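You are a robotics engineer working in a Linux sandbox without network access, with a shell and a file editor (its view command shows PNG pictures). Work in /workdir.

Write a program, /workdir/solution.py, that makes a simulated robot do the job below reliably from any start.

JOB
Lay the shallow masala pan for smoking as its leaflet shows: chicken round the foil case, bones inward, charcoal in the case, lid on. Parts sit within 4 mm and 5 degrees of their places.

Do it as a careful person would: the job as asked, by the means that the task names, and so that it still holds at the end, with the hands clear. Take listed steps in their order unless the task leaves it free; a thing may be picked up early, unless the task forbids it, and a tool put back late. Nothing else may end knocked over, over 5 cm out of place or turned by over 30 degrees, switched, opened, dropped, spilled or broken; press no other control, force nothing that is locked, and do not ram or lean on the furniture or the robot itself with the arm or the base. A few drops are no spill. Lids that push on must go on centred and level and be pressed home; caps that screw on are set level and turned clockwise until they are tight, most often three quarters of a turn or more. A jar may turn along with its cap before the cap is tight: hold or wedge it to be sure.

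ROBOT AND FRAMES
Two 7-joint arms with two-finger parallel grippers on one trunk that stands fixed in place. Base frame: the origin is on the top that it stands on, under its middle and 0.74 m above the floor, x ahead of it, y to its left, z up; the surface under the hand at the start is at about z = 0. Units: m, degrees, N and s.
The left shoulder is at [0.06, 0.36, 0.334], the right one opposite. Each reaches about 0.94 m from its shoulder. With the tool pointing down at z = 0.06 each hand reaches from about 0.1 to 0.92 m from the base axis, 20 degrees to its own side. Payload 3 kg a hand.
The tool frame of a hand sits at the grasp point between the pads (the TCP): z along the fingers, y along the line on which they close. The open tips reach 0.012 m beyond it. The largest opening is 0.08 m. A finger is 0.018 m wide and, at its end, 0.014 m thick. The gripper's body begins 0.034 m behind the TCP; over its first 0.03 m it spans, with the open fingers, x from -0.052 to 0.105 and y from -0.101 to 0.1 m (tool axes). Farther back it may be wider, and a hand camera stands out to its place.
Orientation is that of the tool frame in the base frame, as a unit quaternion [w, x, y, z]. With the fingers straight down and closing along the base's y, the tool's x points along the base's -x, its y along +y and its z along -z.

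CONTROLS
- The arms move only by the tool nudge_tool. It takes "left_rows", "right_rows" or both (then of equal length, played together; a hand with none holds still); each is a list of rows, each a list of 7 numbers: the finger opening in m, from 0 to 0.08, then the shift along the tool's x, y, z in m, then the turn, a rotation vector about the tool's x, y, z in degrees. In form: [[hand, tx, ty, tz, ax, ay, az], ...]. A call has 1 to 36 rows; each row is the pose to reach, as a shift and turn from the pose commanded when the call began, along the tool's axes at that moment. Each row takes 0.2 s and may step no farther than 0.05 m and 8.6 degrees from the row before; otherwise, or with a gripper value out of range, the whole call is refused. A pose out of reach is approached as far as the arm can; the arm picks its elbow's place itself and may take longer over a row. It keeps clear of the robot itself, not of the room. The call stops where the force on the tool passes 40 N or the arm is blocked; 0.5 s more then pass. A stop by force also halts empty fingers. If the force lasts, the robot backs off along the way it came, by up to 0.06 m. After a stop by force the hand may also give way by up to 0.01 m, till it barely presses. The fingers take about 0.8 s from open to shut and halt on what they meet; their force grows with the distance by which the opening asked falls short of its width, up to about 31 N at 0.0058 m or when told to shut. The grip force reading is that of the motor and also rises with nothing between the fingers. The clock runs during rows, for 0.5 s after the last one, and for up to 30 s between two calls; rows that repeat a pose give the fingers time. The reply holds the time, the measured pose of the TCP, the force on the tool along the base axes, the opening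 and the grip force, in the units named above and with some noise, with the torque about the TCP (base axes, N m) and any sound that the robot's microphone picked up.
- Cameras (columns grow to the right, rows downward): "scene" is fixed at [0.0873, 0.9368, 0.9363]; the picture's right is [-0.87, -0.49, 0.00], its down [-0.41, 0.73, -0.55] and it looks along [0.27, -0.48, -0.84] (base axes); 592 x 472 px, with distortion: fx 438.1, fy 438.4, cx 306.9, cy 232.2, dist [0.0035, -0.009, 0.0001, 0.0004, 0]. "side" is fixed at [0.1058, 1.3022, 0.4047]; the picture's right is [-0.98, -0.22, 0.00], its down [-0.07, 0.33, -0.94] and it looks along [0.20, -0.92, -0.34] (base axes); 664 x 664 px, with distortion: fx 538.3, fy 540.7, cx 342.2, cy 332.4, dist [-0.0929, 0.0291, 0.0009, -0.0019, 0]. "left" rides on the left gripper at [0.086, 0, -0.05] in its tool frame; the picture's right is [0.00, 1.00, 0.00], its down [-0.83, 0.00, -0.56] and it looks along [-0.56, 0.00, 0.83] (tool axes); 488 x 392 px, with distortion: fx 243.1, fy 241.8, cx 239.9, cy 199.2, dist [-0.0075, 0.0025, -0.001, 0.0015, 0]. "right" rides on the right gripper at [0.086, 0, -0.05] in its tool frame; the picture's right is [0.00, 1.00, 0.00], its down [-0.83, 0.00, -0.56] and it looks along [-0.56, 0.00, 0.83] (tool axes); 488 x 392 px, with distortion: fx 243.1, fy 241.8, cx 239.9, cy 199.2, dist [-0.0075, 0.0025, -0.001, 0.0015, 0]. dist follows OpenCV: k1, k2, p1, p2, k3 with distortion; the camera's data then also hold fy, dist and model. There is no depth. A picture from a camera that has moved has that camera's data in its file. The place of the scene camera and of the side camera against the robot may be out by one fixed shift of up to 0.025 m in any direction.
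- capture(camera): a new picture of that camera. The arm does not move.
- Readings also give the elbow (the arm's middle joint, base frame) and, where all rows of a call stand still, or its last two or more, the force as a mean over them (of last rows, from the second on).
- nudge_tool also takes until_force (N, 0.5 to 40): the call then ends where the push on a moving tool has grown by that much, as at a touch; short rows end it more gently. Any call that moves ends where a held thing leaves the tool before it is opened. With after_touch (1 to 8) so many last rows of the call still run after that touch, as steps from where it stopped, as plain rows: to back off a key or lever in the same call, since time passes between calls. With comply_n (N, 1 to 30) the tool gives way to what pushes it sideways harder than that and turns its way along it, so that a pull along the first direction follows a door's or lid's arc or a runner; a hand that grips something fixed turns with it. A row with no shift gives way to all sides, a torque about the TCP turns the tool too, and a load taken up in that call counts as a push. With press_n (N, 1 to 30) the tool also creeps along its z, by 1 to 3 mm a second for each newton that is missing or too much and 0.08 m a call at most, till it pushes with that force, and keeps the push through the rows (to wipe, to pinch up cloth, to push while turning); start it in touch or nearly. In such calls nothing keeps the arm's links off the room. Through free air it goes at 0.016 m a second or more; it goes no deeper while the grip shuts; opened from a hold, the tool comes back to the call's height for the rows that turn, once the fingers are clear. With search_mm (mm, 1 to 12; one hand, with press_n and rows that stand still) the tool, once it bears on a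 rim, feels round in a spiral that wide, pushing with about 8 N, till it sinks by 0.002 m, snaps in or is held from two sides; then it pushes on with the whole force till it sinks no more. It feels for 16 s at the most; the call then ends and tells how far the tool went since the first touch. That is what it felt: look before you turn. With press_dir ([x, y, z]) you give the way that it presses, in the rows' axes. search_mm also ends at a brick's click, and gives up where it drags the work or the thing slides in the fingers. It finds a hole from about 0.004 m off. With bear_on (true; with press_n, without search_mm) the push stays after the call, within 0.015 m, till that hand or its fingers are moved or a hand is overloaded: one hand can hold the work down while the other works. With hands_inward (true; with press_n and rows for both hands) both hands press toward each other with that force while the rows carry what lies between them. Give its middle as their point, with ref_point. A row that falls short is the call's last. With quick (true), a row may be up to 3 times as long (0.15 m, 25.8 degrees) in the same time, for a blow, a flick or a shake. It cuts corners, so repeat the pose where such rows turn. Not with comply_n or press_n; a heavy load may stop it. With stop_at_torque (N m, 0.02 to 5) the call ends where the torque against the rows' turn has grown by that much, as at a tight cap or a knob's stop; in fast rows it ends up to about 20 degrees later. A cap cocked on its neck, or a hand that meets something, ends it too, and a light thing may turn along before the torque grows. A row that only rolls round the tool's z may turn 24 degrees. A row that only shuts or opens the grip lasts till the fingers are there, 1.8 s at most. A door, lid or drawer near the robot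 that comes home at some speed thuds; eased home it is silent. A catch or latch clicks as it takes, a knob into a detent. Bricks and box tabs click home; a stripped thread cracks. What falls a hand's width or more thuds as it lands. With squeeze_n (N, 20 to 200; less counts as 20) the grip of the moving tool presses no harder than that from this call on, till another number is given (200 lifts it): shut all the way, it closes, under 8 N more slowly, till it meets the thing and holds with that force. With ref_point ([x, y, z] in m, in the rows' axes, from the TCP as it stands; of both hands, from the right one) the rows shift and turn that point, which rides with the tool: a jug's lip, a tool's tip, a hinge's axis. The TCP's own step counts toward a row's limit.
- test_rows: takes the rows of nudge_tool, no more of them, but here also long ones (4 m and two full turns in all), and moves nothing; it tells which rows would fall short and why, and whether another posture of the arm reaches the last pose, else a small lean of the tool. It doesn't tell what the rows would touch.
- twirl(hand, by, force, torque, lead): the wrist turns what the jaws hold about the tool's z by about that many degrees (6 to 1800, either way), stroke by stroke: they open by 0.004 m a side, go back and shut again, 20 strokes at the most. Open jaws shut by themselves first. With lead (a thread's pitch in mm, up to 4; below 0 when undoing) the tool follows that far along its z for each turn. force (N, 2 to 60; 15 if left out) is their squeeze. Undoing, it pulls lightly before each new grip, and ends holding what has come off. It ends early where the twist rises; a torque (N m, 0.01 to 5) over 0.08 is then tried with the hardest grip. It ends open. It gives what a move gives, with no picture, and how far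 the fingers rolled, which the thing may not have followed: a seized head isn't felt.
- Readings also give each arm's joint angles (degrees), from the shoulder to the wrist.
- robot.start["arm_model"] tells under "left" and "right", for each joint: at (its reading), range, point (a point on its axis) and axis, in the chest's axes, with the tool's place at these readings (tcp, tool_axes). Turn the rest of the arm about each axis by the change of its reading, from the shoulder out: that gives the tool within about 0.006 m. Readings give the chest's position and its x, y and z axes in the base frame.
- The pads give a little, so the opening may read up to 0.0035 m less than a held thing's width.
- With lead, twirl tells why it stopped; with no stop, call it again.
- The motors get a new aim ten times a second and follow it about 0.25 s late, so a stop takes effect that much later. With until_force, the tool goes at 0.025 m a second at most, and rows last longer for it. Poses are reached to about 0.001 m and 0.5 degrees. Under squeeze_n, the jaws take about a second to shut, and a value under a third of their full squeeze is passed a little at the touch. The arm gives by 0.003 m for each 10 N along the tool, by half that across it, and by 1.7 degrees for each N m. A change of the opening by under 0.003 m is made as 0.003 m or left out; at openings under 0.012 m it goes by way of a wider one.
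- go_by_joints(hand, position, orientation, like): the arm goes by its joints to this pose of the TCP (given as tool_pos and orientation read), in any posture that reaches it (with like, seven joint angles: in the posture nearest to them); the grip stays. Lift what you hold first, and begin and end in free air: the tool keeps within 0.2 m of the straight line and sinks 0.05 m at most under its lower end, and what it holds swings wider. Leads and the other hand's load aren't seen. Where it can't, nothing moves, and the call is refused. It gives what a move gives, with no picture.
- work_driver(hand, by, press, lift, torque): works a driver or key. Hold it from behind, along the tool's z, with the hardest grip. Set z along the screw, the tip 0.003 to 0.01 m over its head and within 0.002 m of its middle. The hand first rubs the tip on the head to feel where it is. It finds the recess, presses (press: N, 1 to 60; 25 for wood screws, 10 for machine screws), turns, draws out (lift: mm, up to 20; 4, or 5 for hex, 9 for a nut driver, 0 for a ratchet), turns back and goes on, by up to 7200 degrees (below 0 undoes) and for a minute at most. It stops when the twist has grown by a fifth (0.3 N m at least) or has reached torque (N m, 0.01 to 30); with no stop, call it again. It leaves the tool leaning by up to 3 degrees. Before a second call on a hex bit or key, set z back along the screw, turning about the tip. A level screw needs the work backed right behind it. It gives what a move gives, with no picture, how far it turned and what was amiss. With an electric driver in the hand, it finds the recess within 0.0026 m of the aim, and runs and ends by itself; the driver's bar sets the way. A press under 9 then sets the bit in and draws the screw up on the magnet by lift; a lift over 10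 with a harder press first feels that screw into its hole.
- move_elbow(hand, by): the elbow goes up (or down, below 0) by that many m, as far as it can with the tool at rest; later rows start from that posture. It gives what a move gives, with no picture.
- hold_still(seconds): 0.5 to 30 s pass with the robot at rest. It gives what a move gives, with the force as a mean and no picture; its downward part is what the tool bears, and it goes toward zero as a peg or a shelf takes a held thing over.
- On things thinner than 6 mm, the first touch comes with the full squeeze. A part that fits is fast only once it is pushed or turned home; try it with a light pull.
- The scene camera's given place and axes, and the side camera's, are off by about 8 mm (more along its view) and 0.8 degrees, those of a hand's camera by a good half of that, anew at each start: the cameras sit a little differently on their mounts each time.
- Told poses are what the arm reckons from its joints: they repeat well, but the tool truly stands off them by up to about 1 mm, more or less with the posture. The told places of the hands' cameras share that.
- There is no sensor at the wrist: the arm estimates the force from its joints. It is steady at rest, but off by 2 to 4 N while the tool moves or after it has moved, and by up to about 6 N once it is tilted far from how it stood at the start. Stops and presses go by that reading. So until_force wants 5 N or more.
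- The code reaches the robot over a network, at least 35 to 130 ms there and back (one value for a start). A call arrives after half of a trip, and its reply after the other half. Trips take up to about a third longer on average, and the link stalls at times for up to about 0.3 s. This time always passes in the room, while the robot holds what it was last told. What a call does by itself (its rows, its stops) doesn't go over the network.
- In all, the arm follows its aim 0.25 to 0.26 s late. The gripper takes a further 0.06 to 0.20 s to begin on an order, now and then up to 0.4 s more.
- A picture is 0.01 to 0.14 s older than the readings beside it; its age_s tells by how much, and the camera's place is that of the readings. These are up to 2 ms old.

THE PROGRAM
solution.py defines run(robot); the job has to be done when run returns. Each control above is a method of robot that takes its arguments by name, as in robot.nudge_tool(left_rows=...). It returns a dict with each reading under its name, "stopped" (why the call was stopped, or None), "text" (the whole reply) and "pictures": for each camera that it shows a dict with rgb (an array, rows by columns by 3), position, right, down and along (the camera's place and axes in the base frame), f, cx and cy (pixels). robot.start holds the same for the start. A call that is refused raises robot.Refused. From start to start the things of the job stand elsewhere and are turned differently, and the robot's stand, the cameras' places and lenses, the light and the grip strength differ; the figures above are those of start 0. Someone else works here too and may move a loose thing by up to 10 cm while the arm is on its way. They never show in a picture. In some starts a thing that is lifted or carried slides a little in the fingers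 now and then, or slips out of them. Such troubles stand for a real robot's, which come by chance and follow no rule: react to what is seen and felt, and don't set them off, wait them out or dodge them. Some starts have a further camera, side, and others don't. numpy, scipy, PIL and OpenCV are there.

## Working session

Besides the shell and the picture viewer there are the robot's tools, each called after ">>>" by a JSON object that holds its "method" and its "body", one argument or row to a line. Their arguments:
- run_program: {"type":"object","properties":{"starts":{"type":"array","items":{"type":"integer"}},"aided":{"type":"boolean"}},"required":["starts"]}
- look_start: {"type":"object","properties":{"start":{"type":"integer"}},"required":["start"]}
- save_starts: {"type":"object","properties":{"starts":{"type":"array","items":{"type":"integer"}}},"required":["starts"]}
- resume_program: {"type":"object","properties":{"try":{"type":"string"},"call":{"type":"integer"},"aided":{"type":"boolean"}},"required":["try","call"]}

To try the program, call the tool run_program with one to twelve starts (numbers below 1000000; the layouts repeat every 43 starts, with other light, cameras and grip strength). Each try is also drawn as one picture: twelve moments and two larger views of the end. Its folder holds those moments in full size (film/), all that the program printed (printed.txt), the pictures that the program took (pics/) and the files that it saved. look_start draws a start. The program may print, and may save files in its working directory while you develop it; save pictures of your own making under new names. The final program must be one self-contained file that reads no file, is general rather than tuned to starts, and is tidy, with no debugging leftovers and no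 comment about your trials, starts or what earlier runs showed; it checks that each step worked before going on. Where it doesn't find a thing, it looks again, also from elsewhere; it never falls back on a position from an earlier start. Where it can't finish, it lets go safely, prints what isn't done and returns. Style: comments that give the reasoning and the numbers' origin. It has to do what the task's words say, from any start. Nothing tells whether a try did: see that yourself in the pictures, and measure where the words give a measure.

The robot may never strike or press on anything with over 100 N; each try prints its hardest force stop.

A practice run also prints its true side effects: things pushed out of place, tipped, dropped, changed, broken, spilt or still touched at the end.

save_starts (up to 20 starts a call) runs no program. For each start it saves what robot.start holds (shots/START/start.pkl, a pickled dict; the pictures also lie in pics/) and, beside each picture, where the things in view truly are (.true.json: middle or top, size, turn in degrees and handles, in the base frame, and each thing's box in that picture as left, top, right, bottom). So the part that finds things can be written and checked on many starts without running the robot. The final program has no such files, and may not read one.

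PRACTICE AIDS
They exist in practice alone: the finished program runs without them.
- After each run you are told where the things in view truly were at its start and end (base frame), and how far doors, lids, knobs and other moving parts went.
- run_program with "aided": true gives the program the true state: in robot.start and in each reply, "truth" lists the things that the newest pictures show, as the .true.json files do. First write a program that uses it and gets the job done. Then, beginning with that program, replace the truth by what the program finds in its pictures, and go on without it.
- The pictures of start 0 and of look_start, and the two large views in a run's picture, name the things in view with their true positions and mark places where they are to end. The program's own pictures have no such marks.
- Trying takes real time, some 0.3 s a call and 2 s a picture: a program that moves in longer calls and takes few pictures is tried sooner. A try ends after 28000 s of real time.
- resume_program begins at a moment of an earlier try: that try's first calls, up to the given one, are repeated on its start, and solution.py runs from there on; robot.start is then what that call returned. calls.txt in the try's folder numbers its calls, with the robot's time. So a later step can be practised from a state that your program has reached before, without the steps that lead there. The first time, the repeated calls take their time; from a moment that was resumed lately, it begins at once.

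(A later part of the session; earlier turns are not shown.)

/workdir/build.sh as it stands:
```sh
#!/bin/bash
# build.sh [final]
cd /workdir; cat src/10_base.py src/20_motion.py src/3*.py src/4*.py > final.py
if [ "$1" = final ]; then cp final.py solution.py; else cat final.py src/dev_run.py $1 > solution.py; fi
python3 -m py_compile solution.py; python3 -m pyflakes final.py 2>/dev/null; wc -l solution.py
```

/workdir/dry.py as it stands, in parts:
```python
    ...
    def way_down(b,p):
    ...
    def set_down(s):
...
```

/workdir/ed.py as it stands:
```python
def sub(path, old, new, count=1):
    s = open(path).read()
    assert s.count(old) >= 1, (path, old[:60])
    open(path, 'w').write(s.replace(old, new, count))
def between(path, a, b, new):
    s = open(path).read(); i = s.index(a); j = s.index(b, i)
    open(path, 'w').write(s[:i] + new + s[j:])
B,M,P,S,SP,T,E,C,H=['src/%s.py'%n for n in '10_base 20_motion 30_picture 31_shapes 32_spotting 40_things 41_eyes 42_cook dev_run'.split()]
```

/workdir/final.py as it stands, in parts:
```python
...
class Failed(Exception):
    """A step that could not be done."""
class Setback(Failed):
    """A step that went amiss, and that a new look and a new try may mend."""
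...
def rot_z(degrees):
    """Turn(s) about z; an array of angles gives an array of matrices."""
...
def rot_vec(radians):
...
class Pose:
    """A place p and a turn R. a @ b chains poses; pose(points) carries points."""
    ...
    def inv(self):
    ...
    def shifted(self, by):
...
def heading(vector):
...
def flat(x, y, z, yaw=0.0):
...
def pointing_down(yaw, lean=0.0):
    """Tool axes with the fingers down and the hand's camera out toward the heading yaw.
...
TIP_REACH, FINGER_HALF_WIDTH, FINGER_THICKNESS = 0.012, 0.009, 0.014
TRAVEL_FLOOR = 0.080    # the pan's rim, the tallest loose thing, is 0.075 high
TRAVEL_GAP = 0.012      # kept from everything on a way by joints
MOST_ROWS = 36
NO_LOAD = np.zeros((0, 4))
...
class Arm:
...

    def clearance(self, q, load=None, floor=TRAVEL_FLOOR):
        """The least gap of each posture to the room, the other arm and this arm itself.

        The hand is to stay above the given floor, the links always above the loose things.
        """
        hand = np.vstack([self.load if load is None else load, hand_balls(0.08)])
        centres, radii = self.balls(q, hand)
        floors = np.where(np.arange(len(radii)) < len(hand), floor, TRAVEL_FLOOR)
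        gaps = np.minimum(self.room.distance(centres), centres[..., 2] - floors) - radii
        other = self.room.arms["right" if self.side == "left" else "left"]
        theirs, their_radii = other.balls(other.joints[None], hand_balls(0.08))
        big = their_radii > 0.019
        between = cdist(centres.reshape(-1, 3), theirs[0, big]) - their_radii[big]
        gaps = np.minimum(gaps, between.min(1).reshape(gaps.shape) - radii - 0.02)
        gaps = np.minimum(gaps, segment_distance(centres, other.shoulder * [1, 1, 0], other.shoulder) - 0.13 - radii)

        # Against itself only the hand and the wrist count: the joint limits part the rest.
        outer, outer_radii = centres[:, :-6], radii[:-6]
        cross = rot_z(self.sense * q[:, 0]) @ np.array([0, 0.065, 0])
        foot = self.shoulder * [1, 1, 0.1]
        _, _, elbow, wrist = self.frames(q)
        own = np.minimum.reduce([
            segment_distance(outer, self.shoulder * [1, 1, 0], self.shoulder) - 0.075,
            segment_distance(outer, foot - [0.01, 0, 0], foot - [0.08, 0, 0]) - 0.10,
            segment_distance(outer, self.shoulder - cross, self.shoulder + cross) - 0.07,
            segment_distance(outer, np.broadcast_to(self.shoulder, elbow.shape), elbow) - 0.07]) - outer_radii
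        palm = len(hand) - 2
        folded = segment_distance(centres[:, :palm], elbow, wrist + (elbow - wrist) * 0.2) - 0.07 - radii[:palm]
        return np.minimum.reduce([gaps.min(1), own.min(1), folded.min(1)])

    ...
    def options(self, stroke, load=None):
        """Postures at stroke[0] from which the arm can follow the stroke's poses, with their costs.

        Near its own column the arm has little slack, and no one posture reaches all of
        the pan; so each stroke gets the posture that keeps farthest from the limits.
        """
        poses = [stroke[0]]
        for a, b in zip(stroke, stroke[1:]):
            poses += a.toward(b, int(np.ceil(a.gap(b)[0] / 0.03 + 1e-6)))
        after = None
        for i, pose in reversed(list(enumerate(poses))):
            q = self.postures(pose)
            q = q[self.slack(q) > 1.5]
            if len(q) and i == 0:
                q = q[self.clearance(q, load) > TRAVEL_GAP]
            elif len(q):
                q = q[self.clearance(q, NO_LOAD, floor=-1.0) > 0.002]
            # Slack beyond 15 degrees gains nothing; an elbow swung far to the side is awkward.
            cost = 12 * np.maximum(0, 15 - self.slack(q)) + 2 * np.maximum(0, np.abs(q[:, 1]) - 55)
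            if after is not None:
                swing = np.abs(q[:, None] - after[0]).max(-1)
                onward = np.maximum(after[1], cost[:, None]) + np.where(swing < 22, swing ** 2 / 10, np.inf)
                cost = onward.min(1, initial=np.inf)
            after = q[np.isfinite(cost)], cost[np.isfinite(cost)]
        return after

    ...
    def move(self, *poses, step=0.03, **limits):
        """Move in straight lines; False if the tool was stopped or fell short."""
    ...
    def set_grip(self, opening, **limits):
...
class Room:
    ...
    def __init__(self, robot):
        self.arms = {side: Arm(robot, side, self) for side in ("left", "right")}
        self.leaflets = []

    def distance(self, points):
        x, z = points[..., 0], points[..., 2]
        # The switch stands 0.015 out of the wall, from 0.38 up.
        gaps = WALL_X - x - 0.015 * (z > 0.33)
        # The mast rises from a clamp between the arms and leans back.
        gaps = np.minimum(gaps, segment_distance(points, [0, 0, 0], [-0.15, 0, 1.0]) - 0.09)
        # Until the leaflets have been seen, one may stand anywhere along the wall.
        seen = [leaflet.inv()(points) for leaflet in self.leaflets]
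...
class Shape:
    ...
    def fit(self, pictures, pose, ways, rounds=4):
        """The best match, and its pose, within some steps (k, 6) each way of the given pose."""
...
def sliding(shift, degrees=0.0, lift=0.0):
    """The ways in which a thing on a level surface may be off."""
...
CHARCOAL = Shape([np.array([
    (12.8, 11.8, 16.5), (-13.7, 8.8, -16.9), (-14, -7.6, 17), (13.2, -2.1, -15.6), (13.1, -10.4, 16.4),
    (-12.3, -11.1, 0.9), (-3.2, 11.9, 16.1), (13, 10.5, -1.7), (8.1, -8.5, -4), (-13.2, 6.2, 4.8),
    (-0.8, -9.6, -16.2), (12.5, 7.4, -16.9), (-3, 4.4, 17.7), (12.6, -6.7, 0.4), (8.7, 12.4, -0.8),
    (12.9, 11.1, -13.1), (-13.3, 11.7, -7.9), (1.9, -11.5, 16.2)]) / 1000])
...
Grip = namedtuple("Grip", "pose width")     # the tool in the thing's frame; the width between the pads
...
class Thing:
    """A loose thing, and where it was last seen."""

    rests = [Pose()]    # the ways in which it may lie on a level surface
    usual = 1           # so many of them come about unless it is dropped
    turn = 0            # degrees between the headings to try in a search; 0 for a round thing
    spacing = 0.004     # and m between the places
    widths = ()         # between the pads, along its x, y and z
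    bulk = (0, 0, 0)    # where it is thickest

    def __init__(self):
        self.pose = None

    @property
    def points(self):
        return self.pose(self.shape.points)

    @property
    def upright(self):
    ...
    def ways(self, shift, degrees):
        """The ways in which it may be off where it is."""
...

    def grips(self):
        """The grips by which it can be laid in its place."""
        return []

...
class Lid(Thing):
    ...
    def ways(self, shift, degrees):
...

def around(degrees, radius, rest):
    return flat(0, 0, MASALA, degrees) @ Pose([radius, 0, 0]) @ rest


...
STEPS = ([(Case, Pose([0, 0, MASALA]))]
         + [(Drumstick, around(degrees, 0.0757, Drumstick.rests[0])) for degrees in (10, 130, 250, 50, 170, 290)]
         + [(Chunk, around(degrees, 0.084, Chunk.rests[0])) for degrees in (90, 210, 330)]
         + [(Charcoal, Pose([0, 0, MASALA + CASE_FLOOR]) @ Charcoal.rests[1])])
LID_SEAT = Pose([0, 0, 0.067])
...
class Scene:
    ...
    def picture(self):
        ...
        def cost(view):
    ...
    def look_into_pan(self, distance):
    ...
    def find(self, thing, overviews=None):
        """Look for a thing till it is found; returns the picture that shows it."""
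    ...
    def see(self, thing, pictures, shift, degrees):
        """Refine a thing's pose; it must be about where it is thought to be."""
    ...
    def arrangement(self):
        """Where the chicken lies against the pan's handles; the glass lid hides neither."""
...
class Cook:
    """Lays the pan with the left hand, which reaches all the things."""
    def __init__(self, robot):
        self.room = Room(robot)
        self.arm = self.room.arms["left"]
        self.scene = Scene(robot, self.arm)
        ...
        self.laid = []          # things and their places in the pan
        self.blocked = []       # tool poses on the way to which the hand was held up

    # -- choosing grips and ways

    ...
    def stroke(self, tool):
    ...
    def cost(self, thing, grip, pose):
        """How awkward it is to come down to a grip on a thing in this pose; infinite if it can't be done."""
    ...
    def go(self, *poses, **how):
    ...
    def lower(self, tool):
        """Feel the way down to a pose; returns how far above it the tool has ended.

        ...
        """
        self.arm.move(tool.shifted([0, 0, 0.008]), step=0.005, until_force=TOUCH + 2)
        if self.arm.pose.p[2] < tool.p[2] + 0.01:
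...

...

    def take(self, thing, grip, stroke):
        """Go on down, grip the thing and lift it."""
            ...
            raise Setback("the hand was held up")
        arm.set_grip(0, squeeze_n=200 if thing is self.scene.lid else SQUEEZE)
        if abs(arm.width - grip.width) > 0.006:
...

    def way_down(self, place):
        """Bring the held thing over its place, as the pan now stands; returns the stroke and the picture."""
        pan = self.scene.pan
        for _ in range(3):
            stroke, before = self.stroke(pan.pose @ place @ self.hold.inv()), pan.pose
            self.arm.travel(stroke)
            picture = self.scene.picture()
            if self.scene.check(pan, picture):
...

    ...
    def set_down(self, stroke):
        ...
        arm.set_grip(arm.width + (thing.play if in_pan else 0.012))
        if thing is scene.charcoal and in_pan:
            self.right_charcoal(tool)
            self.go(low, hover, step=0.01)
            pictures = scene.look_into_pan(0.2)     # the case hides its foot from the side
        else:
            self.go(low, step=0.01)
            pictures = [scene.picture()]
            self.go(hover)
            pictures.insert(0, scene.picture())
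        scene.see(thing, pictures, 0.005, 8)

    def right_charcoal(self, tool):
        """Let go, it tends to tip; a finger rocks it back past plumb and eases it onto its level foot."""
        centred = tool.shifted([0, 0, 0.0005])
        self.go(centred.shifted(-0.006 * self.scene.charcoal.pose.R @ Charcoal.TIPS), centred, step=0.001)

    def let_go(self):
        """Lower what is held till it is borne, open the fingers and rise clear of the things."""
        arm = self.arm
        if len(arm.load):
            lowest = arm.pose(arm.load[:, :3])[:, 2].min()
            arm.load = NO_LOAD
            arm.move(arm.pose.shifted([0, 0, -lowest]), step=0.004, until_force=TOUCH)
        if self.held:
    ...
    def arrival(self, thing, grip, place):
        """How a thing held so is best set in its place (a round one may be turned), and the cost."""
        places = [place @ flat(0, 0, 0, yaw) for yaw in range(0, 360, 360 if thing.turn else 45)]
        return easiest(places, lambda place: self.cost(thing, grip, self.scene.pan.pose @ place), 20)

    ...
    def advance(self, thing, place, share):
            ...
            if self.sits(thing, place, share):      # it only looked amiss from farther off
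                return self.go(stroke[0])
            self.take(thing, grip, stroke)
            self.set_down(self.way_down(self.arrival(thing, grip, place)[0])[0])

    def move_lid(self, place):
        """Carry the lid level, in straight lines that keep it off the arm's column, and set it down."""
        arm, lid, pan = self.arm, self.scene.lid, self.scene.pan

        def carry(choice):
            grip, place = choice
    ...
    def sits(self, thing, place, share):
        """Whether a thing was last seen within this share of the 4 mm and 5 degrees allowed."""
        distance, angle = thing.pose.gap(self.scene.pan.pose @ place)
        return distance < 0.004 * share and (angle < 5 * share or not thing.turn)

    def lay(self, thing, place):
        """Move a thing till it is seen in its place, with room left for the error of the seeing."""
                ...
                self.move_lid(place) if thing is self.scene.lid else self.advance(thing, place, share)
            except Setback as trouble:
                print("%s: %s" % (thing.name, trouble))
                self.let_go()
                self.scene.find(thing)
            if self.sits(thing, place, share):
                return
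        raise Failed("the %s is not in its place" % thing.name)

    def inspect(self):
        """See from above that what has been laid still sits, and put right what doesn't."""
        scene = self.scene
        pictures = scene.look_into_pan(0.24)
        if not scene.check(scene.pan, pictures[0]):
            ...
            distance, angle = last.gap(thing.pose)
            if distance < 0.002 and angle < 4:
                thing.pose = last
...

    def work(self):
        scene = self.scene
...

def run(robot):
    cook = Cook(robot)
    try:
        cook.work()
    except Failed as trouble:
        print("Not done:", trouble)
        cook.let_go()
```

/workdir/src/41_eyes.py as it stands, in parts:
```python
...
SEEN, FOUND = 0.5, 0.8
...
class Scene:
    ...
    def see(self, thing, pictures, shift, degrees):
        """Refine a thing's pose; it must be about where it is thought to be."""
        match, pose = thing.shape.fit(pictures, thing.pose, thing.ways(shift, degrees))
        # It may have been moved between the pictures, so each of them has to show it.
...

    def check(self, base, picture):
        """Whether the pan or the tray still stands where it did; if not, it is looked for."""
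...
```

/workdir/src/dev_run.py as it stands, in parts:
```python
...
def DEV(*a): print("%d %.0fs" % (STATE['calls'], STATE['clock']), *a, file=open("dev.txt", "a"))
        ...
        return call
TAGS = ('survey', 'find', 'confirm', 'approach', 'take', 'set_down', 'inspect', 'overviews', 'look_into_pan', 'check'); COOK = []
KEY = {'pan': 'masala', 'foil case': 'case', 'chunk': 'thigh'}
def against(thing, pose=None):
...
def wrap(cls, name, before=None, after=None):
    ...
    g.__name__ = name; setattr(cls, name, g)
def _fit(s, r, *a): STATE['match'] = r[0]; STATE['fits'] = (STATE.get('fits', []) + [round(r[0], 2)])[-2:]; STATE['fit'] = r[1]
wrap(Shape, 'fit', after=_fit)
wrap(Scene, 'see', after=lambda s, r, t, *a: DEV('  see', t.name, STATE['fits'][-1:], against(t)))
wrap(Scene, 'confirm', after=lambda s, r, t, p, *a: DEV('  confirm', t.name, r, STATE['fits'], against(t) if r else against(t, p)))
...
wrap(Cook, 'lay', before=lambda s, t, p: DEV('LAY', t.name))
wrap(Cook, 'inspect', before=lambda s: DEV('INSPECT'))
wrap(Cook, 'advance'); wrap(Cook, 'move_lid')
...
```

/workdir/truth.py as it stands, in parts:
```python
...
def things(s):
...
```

```bash
cd /workdir && cp -r src src_old4 && cat > p1.py <<'EOF'
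from ed import *
# --- things
sub(T, '''    bulk = (0, 0, 0)    # where it is thickest
''', '''    bulk = (0, 0, 0)    # where it is thickest
    tipped = False      # whether it leans off the pose that is noted for it
''')
sub(T, '''    def grips(self):
        """The grips by which it can be laid in its place."""''', '''    def fit(self, pictures, shift, degrees):
        """The best match near where it is thought to be, and the pose for it."""
        return self.shape.fit(pictures, self.pose, self.ways(shift, degrees))

    def grips(self):
        """The grips by which it can be laid in its place."""''')
between(T, '''    def grips(self):
        # By its top, so that''', '''

def around(''', '''    def fit(self, pictures, shift, degrees):
        """Also tells whether it is tipped; the pose is always the plumb one."""
        if not self.upright:
            return super().fit(pictures, shift, degrees)
        fits = []
        for lean in (-2, 0, 7):
            rock = Pose(-self.FOOT) .inv() @ Pose(R=rot_vec(np.radians(lean) * np.cross([0, 0, 1], self.TIPS))) @ Pose(-self.FOOT)
            match, pose = CHARCOAL.fit(pictures, self.pose @ rock, sliding(shift, degrees))
            fits.append((match, pose @ rock.inv()))
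        # The ratio of these two matches is under 0.86 when it is plumb and over 0.96 when it is tipped.
        self.tipped = fits[2][0] > 0.92 * fits[0][0]
        return fits[2 if self.tipped else 1]

    def grips(self):
        # By its top 4 mm: lower down, the finger tips would drag the case along by its rim. Over
        # the middle of the pan, the arm has room only if the hand leans away from it.
        return [Grip(Pose([0.002, 0, z], pointing_down(180, lean)), 0.023) for z, lean in ((0.025, 14), (0.0257, 22))]
''')
sub(T, '''            rock = Pose(-self.FOOT) .inv() @ Pose(R=rot_vec(np.radians(lean) * np.cross([0, 0, 1], self.TIPS))) @ Pose(-self.FOOT)
''', '''            rock = Pose([0, 0, -0.017], rot_vec(np.radians(lean) * np.cross([0, 0, 1], self.TIPS))) @ Pose([0, 0, 0.017])
''')
# --- eyes
between(E, '''        match, pose = thing.shape.fit(pictures, thing.pose, thing.ways(shift, degrees))''', '''    def check(''', '''        match, pose = thing.fit(pictures, shift, degrees)
        # It may have been moved between the pictures, so each of them has to show it.
        if match < SEEN or min(thing.shape.match([picture], pose, blur=0.002 * thing.tipped)[0] for picture in pictures) < 0.5 * match - 0.15:
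            raise Setback("it is not where it was")
        sight = pictures[-1].pose.p - pose.p
        along = rot_z(heading(sight))[:, 0]
        if sight[2] < 1.2 * along @ sight:
            # Seen only from low down, a millimetre of error in height would pass for two along the view.
            pose = pose.shifted(along * (along @ (thing.pose.p - pose.p)))
        elif np.linalg.norm(sight) < 0.16:
            # The camera is calibrated at 0.25; at the fingers' distance, things show 1 mm too near to it.
            pose = pose.shifted(-0.001 * along)
        thing.pose = pose

''')
EOF
python3 p1.py; sed -n '/def see(self/,/def check/p' src/41_eyes.py
```

```text
    def see(self, thing, pictures, shift, degrees):
        """Refine a thing's pose; it must be about where it is thought to be."""
        match, pose = thing.fit(pictures, shift, degrees)
        # It may have been moved between the pictures, so each of them has to show it.
        if match < SEEN or min(thing.shape.match([picture], pose, blur=0.002 * thing.tipped)[0] for picture in pictures) < 0.5 * match - 0.15:
            raise Setback("it is not where it was")
        sight = pictures[-1].pose.p - pose.p
        along = rot_z(heading(sight))[:, 0]
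        if sight[2] < 1.2 * along @ sight:
            # Seen only from low down, a millimetre of error in height would pass for two along the view.
            pose = pose.shifted(along * (along @ (thing.pose.p - pose.p)))
        elif np.linalg.norm(sight) < 0.16:
            # The camera is calibrated at 0.25; at the fingers' distance, things show 1 mm too near to it.
            pose = pose.shifted(-0.001 * along)
        thing.pose = pose

    def check(self, base, picture):
```

```bash
cd /workdir && cat > p2.py <<'EOF'
from ed import *
between(T, '''    def fit(self, pictures, shift, degrees):
        """The best match near''', '''    def grips(self):
        """The grips by which''', '''    def fit(self, pictures, guess, shift, degrees):
        """The best match near a pose, and the pose for it."""
        match, pose = self.shape.fit(pictures, guess, self.ways(shift, degrees))
        # It may have been moved between the pictures, so each of them has to show it.
        return match * all(self.shape.match([picture], pose)[0] > 0.5 * match - 0.15 for picture in pictures), pose

''')
sub(T, '''    def fit(self, pictures, shift, degrees):
        """Also tells''', '''    def fit(self, pictures, guess, shift, degrees):
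        """Also tells''')
sub(T, 'return super().fit(pictures, shift, degrees)', 'return super().fit(pictures, guess, shift, degrees)')
sub(T, 'match, pose = CHARCOAL.fit(pictures, self.pose @ rock, sliding(shift, degrees))', 'match, pose = super().fit(pictures, guess @ rock, shift, degrees)')
between(E, '''        match, pose = thing.fit(pictures, shift, degrees)''', '''            raise Setback("it is not where it was")''', '''        match, pose = thing.fit(pictures, thing.pose, shift, degrees)
        if match < SEEN:
''')
sub(E, '''        thing.pose = pose

    def put''' if False else '''        thing.pose = pose

    def check(''', '''        thing.pose = pose

    def check(''')

# --- motion: the lid's knob
sub(M, '''        floors = np.where(np.arange(len(radii)) < len(hand), floor, TRAVEL_FLOOR)
''', '''        floors = np.where((np.arange(len(radii)) < len(hand)) & reaching, -1.0, self.room.floor(centres))
''')
sub(M, 'def clearance(self, q, load=None, floor=TRAVEL_FLOOR):', 'def clearance(self, q, load=None, reaching=False):')
sub(M, '''        The hand is to stay above the given floor, the links always above the loose things.''', '''        The links are to stay above the loose things, and so is the hand unless it is reaching for one.''')
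sub(M, 'self.clearance(q, NO_LOAD, floor=-1.0)', 'self.clearance(q, NO_LOAD, reaching=True)')
sub(M, '''        self.leaflets = []

    def distance''', '''        self.leaflets = []
        self.covered = None     # the pan, while the lid may be on it

    def floor(self, points):
        """The height that no loose thing passes: the pan's rim is 0.075 high, the lid's knob on it 0.125."""
        off = np.linalg.norm((points - self.covered.pose.p)[..., :2], axis=-1) if self.covered else 1.0
        return np.maximum(0.08, 0.14 - 0.45 * off)

    def distance''')
sub(M, '''TRAVEL_FLOOR = 0.080    # the pan's rim, the tallest loose thing, is 0.075 high
''', '')

# --- cook
sub(C, '''        self.blocked = []       # tool poses on the way to which the hand was held up
''', '''        self.blocked = []       # tool poses on the way to which the hand was held up
        self.touches = 0        # how often the hand has come down among the things
''')
sub(C, '''        self.arm.move(tool.shifted([0, 0, 0.008]), step=0.005''', '''        self.touches += 1
        self.arm.move(tool.shifted([0, 0, 0.008]), step=0.005''')
between(C, '''    def take(self''', '''        arm.set_grip(0, squeeze''', '''    def reach(self, low, tool):
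        """Bring the open fingers down round a thing."""
        self.go(low)
        if self.lower(tool) > 0.0025:
            self.blocked.append(tool)
            raise Setback("the hand was held up")

    def take(self, thing, grip, stroke):
        """Go on down, grip the thing and lift it."""
        arm, (hover, low, tool) = self.arm, stroke
        self.reach(low, tool)
''')
between(C, '''        if thing is scene.charcoal and in_pan:''', '''    def let_go(self)''', '''        if thing is scene.charcoal and in_pan:
            self.right_charcoal(tool)
        self.withdraw(thing, stroke)

    def withdraw(self, thing, stroke):
        """Rise from a thing, looking twice on the way."""
        self.go(stroke[1], step=0.01)
        near = self.scene.picture()
        self.go(stroke[0])
        self.scene.see(thing, [self.scene.picture(), near], 0.005, 8)

    def right_charcoal(self, tool):
        """With the open fingers round its top: rock it back past plumb and ease it onto its level foot.

        The finger moves with the arm, since jaws that open would let it swing over again.
        """
        charcoal = self.scene.charcoal
        tips = charcoal.pose.R @ charcoal.TIPS
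        touch = tool.shifted((self.arm.opening - charcoal.widths[1]) / 2 * charcoal.pose.R[:, 1] + [0, 0, 0.0005])
        for lead, step in ((0.004, 0.002), (-0.0025, 0.001), (0.004, 0.001)):      # tipped, its top is 4 mm over
            self.go(touch.shifted(lead * tips), step=step)

''')
sub(C, '''        places = [place @ flat(0, 0, 0, yaw) for yaw in range(0, 360, 360 if thing.turn else 45)]
''', '''        pan = self.scene.pan
        places = [place @ flat(0, 0, 0, yaw) for yaw in range(0, 360, 360 if thing.turn else 45)]
        if thing in dict(self.laid) and not thing.turn:     # the charcoal may be in it
            places = [Pose(place.p, pan.pose.R.T @ thing.pose.R)]
''')
sub(C, 'lambda place: self.cost(thing, grip, self.scene.pan.pose @ place), 20)', 'lambda place: self.cost(thing, grip, pan.pose @ place), 20)')
sub(C, '''                return self.go(stroke[0])
            self.take(thing, grip, stroke)
            self.set_down(self.way_down(self.arrival(thing, grip, place)[0])[0])
''', '''                self.go(stroke[0])
            elif thing.tipped:
                self.reach(*[pose.shifted(0.003 * thing.pose.R @ thing.TIPS) for pose in stroke[1:]])
                self.right_charcoal(stroke[2])
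                self.withdraw(thing, stroke)
            else:
                self.take(thing, grip, stroke)
                self.set_down(self.way_down(self.arrival(thing, grip, place)[0])[0])
''')
sub(C, 'return distance < 0.004 * share and (angle < 5 * share or not thing.turn)', 'return distance < 0.004 * share and (angle < 5 * share or not thing.turn) and not thing.tipped')
between(C, '''            except Setback as trouble:
                print("%s: %s"''', '''    def inspect(self)''', '''            except Setback as trouble:
                print("%s: %s" % (thing.name, trouble))
                self.let_go()
                self.scene.find(thing)
                if thing is not self.scene.lid:     # only a close look is good enough for the small things
                    continue
            if self.sits(thing, place, share):
                return
        raise Failed("the %s is not in its place" % thing.name)

''')
between(C, '''    def inspect(self)''', '''        scene = self.scene
        pictures = scene.look_into_pan(0.24)''', '''    def amiss(self):
        """Those of the laid things that, seen from above, no longer seem to sit."""
''')
between(C, '''            if distance < 0.002 and angle < 4:''', '''    def work(self)''', '''            if distance < 0.002 and angle < 4 and not thing.tipped:
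                thing.pose = last
            elif not self.sits(thing, place, 0.75):
                amiss.append((thing, place))
        return amiss

    def inspect(self):
        """Put right what no longer sits; that may shift its neighbours, so then look again."""
        for _ in range(5):
            touches = self.touches
            for thing, place in self.amiss():
                self.lay(thing, place)
            if self.touches == touches:
                return
        raise Failed("the things in the pan keep shifting")

    def cover(self):
        """Put the lid on. If the chicken has shifted meanwhile, lift it off again and put that right."""
        scene, aside = self.scene, self.scene.lid.pose
        for _ in range(3):
            self.inspect()
            before = scene.arrangement()
            self.room.covered = scene.pan
            self.lay(scene.lid, LID_SEAT)
            if np.median(np.linalg.norm(scene.arrangement() - before, axis=1)) < 0.0015:
                return
            self.lay(scene.lid, scene.pan.pose.inv() @ aside)
            self.room.covered = None
        raise Failed("the chicken keeps shifting under the lid")

''')
sub(H, "STATE['fits'] = (STATE.get('fits', []) + [round(r[0], 2)])[-2:]", "STATE['fits'] = (STATE.get('fits', []) + [round(r[0], 2)])[-3:]")
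sub(H, "DEV('  see', t.name, STATE['fits'][-1:], against(t))", "DEV('  see', t.name, STATE['fits'][-3 if t.name == 'charcoal' else -1:], 'TIPPED' * bool(t.tipped), against(t))")
sub(H, "wrap(Cook, 'inspect', before=lambda s: DEV('INSPECT'))", "wrap(Cook, 'amiss', before=lambda s: DEV('INSPECT'))\nwrap(Cook, 'right_charcoal', before=lambda s, t: DEV(' RIGHT charcoal'))")
sub(H, "'set_down', 'inspect',", "'set_down', 'withdraw', 'amiss', 'arrangement',")
EOF
python3 p2.py; grep -n "TRAVEL_FLOOR\|floor=" src/*.py; ./build.sh; cat dry.py | head -40
```

```text
1674 solution.py
from d11 import *
import time
def dry(s,c=None):
    c=c or cook(s); S=c.scene; out=[]
    def approach(t,g,onward=()): c._g=g; c._t=t; c.hold=g.pose.inv(); w=t.pose@g.pose; out.append('%s[%d/%.0f c%.0f]'%(t.name[:3],round(np.degrees(np.arcsin(w.R[2,0]))),g.pose.p[0]*1000,c.cost(t,g,t.pose))); return [w]*3
    def way_down(b,p):
        t=c._t; t.pose=b.pose@p; out[-1]+='>%s%.0f'%('' if b is S.pan else 'TRAY',c.cost(t,c._g,t.pose) if t is not S.lid else 0); return [None]
    c.way_down=lambda p:way_down(S.pan,p); c.way_to_seat=c.way_down; S.check=S.look_at=c.arm.travel=lambda *a:None
    def set_down(s):
        if s: way_down(S.tray,S.tray.pose.inv()@s[-1]@c.hold)
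    pass; S.arrangement=lambda:np.zeros((9,3))
    c.approach=approach; c.take=lambda *a:None; c.set_down=set_down; c.inspect=lambda:None; c.let_go=lambda:None
    def nofind(t): raise Failed('setback')
    S.find=nofind; S.survey=lambda:None; c.arm.move=lambda *a,**k:True; c.arm.set_grip=lambda *a,**k:None; c.room.arms['right'].travel=lambda *a:None
    t0=time.time()
    try: c.work()
    except Failed as e: out.append('FAILED '+str(e))
    print(s,'%.0fs'%(time.time()-t0),' '.join(out),flush=True)
if __name__=='__main__':
  for s in eval(sys.argv[1]): dry(s)
```

```bash
cd /workdir && cat > p3.py <<'EOF'
from ed import *
s=open(C).read(); i=s.index('def run(robot):')
open(C,'w').write(s[:i]+'''def run(robot):
    cook = Cook(robot)
    try:
        cook.work()
    except (Failed, robot.Refused) as trouble:
        steps = [kind.name for kind, _ in STEPS[len(cook.laid):]] + ["lid"]
        print("Stopped: %s. Not done: %s." % (trouble, ", ".join(steps)))
        cook.let_go()
''')
EOF
python3 p3.py; ./build.sh
```

```text
1675 solution.py
```

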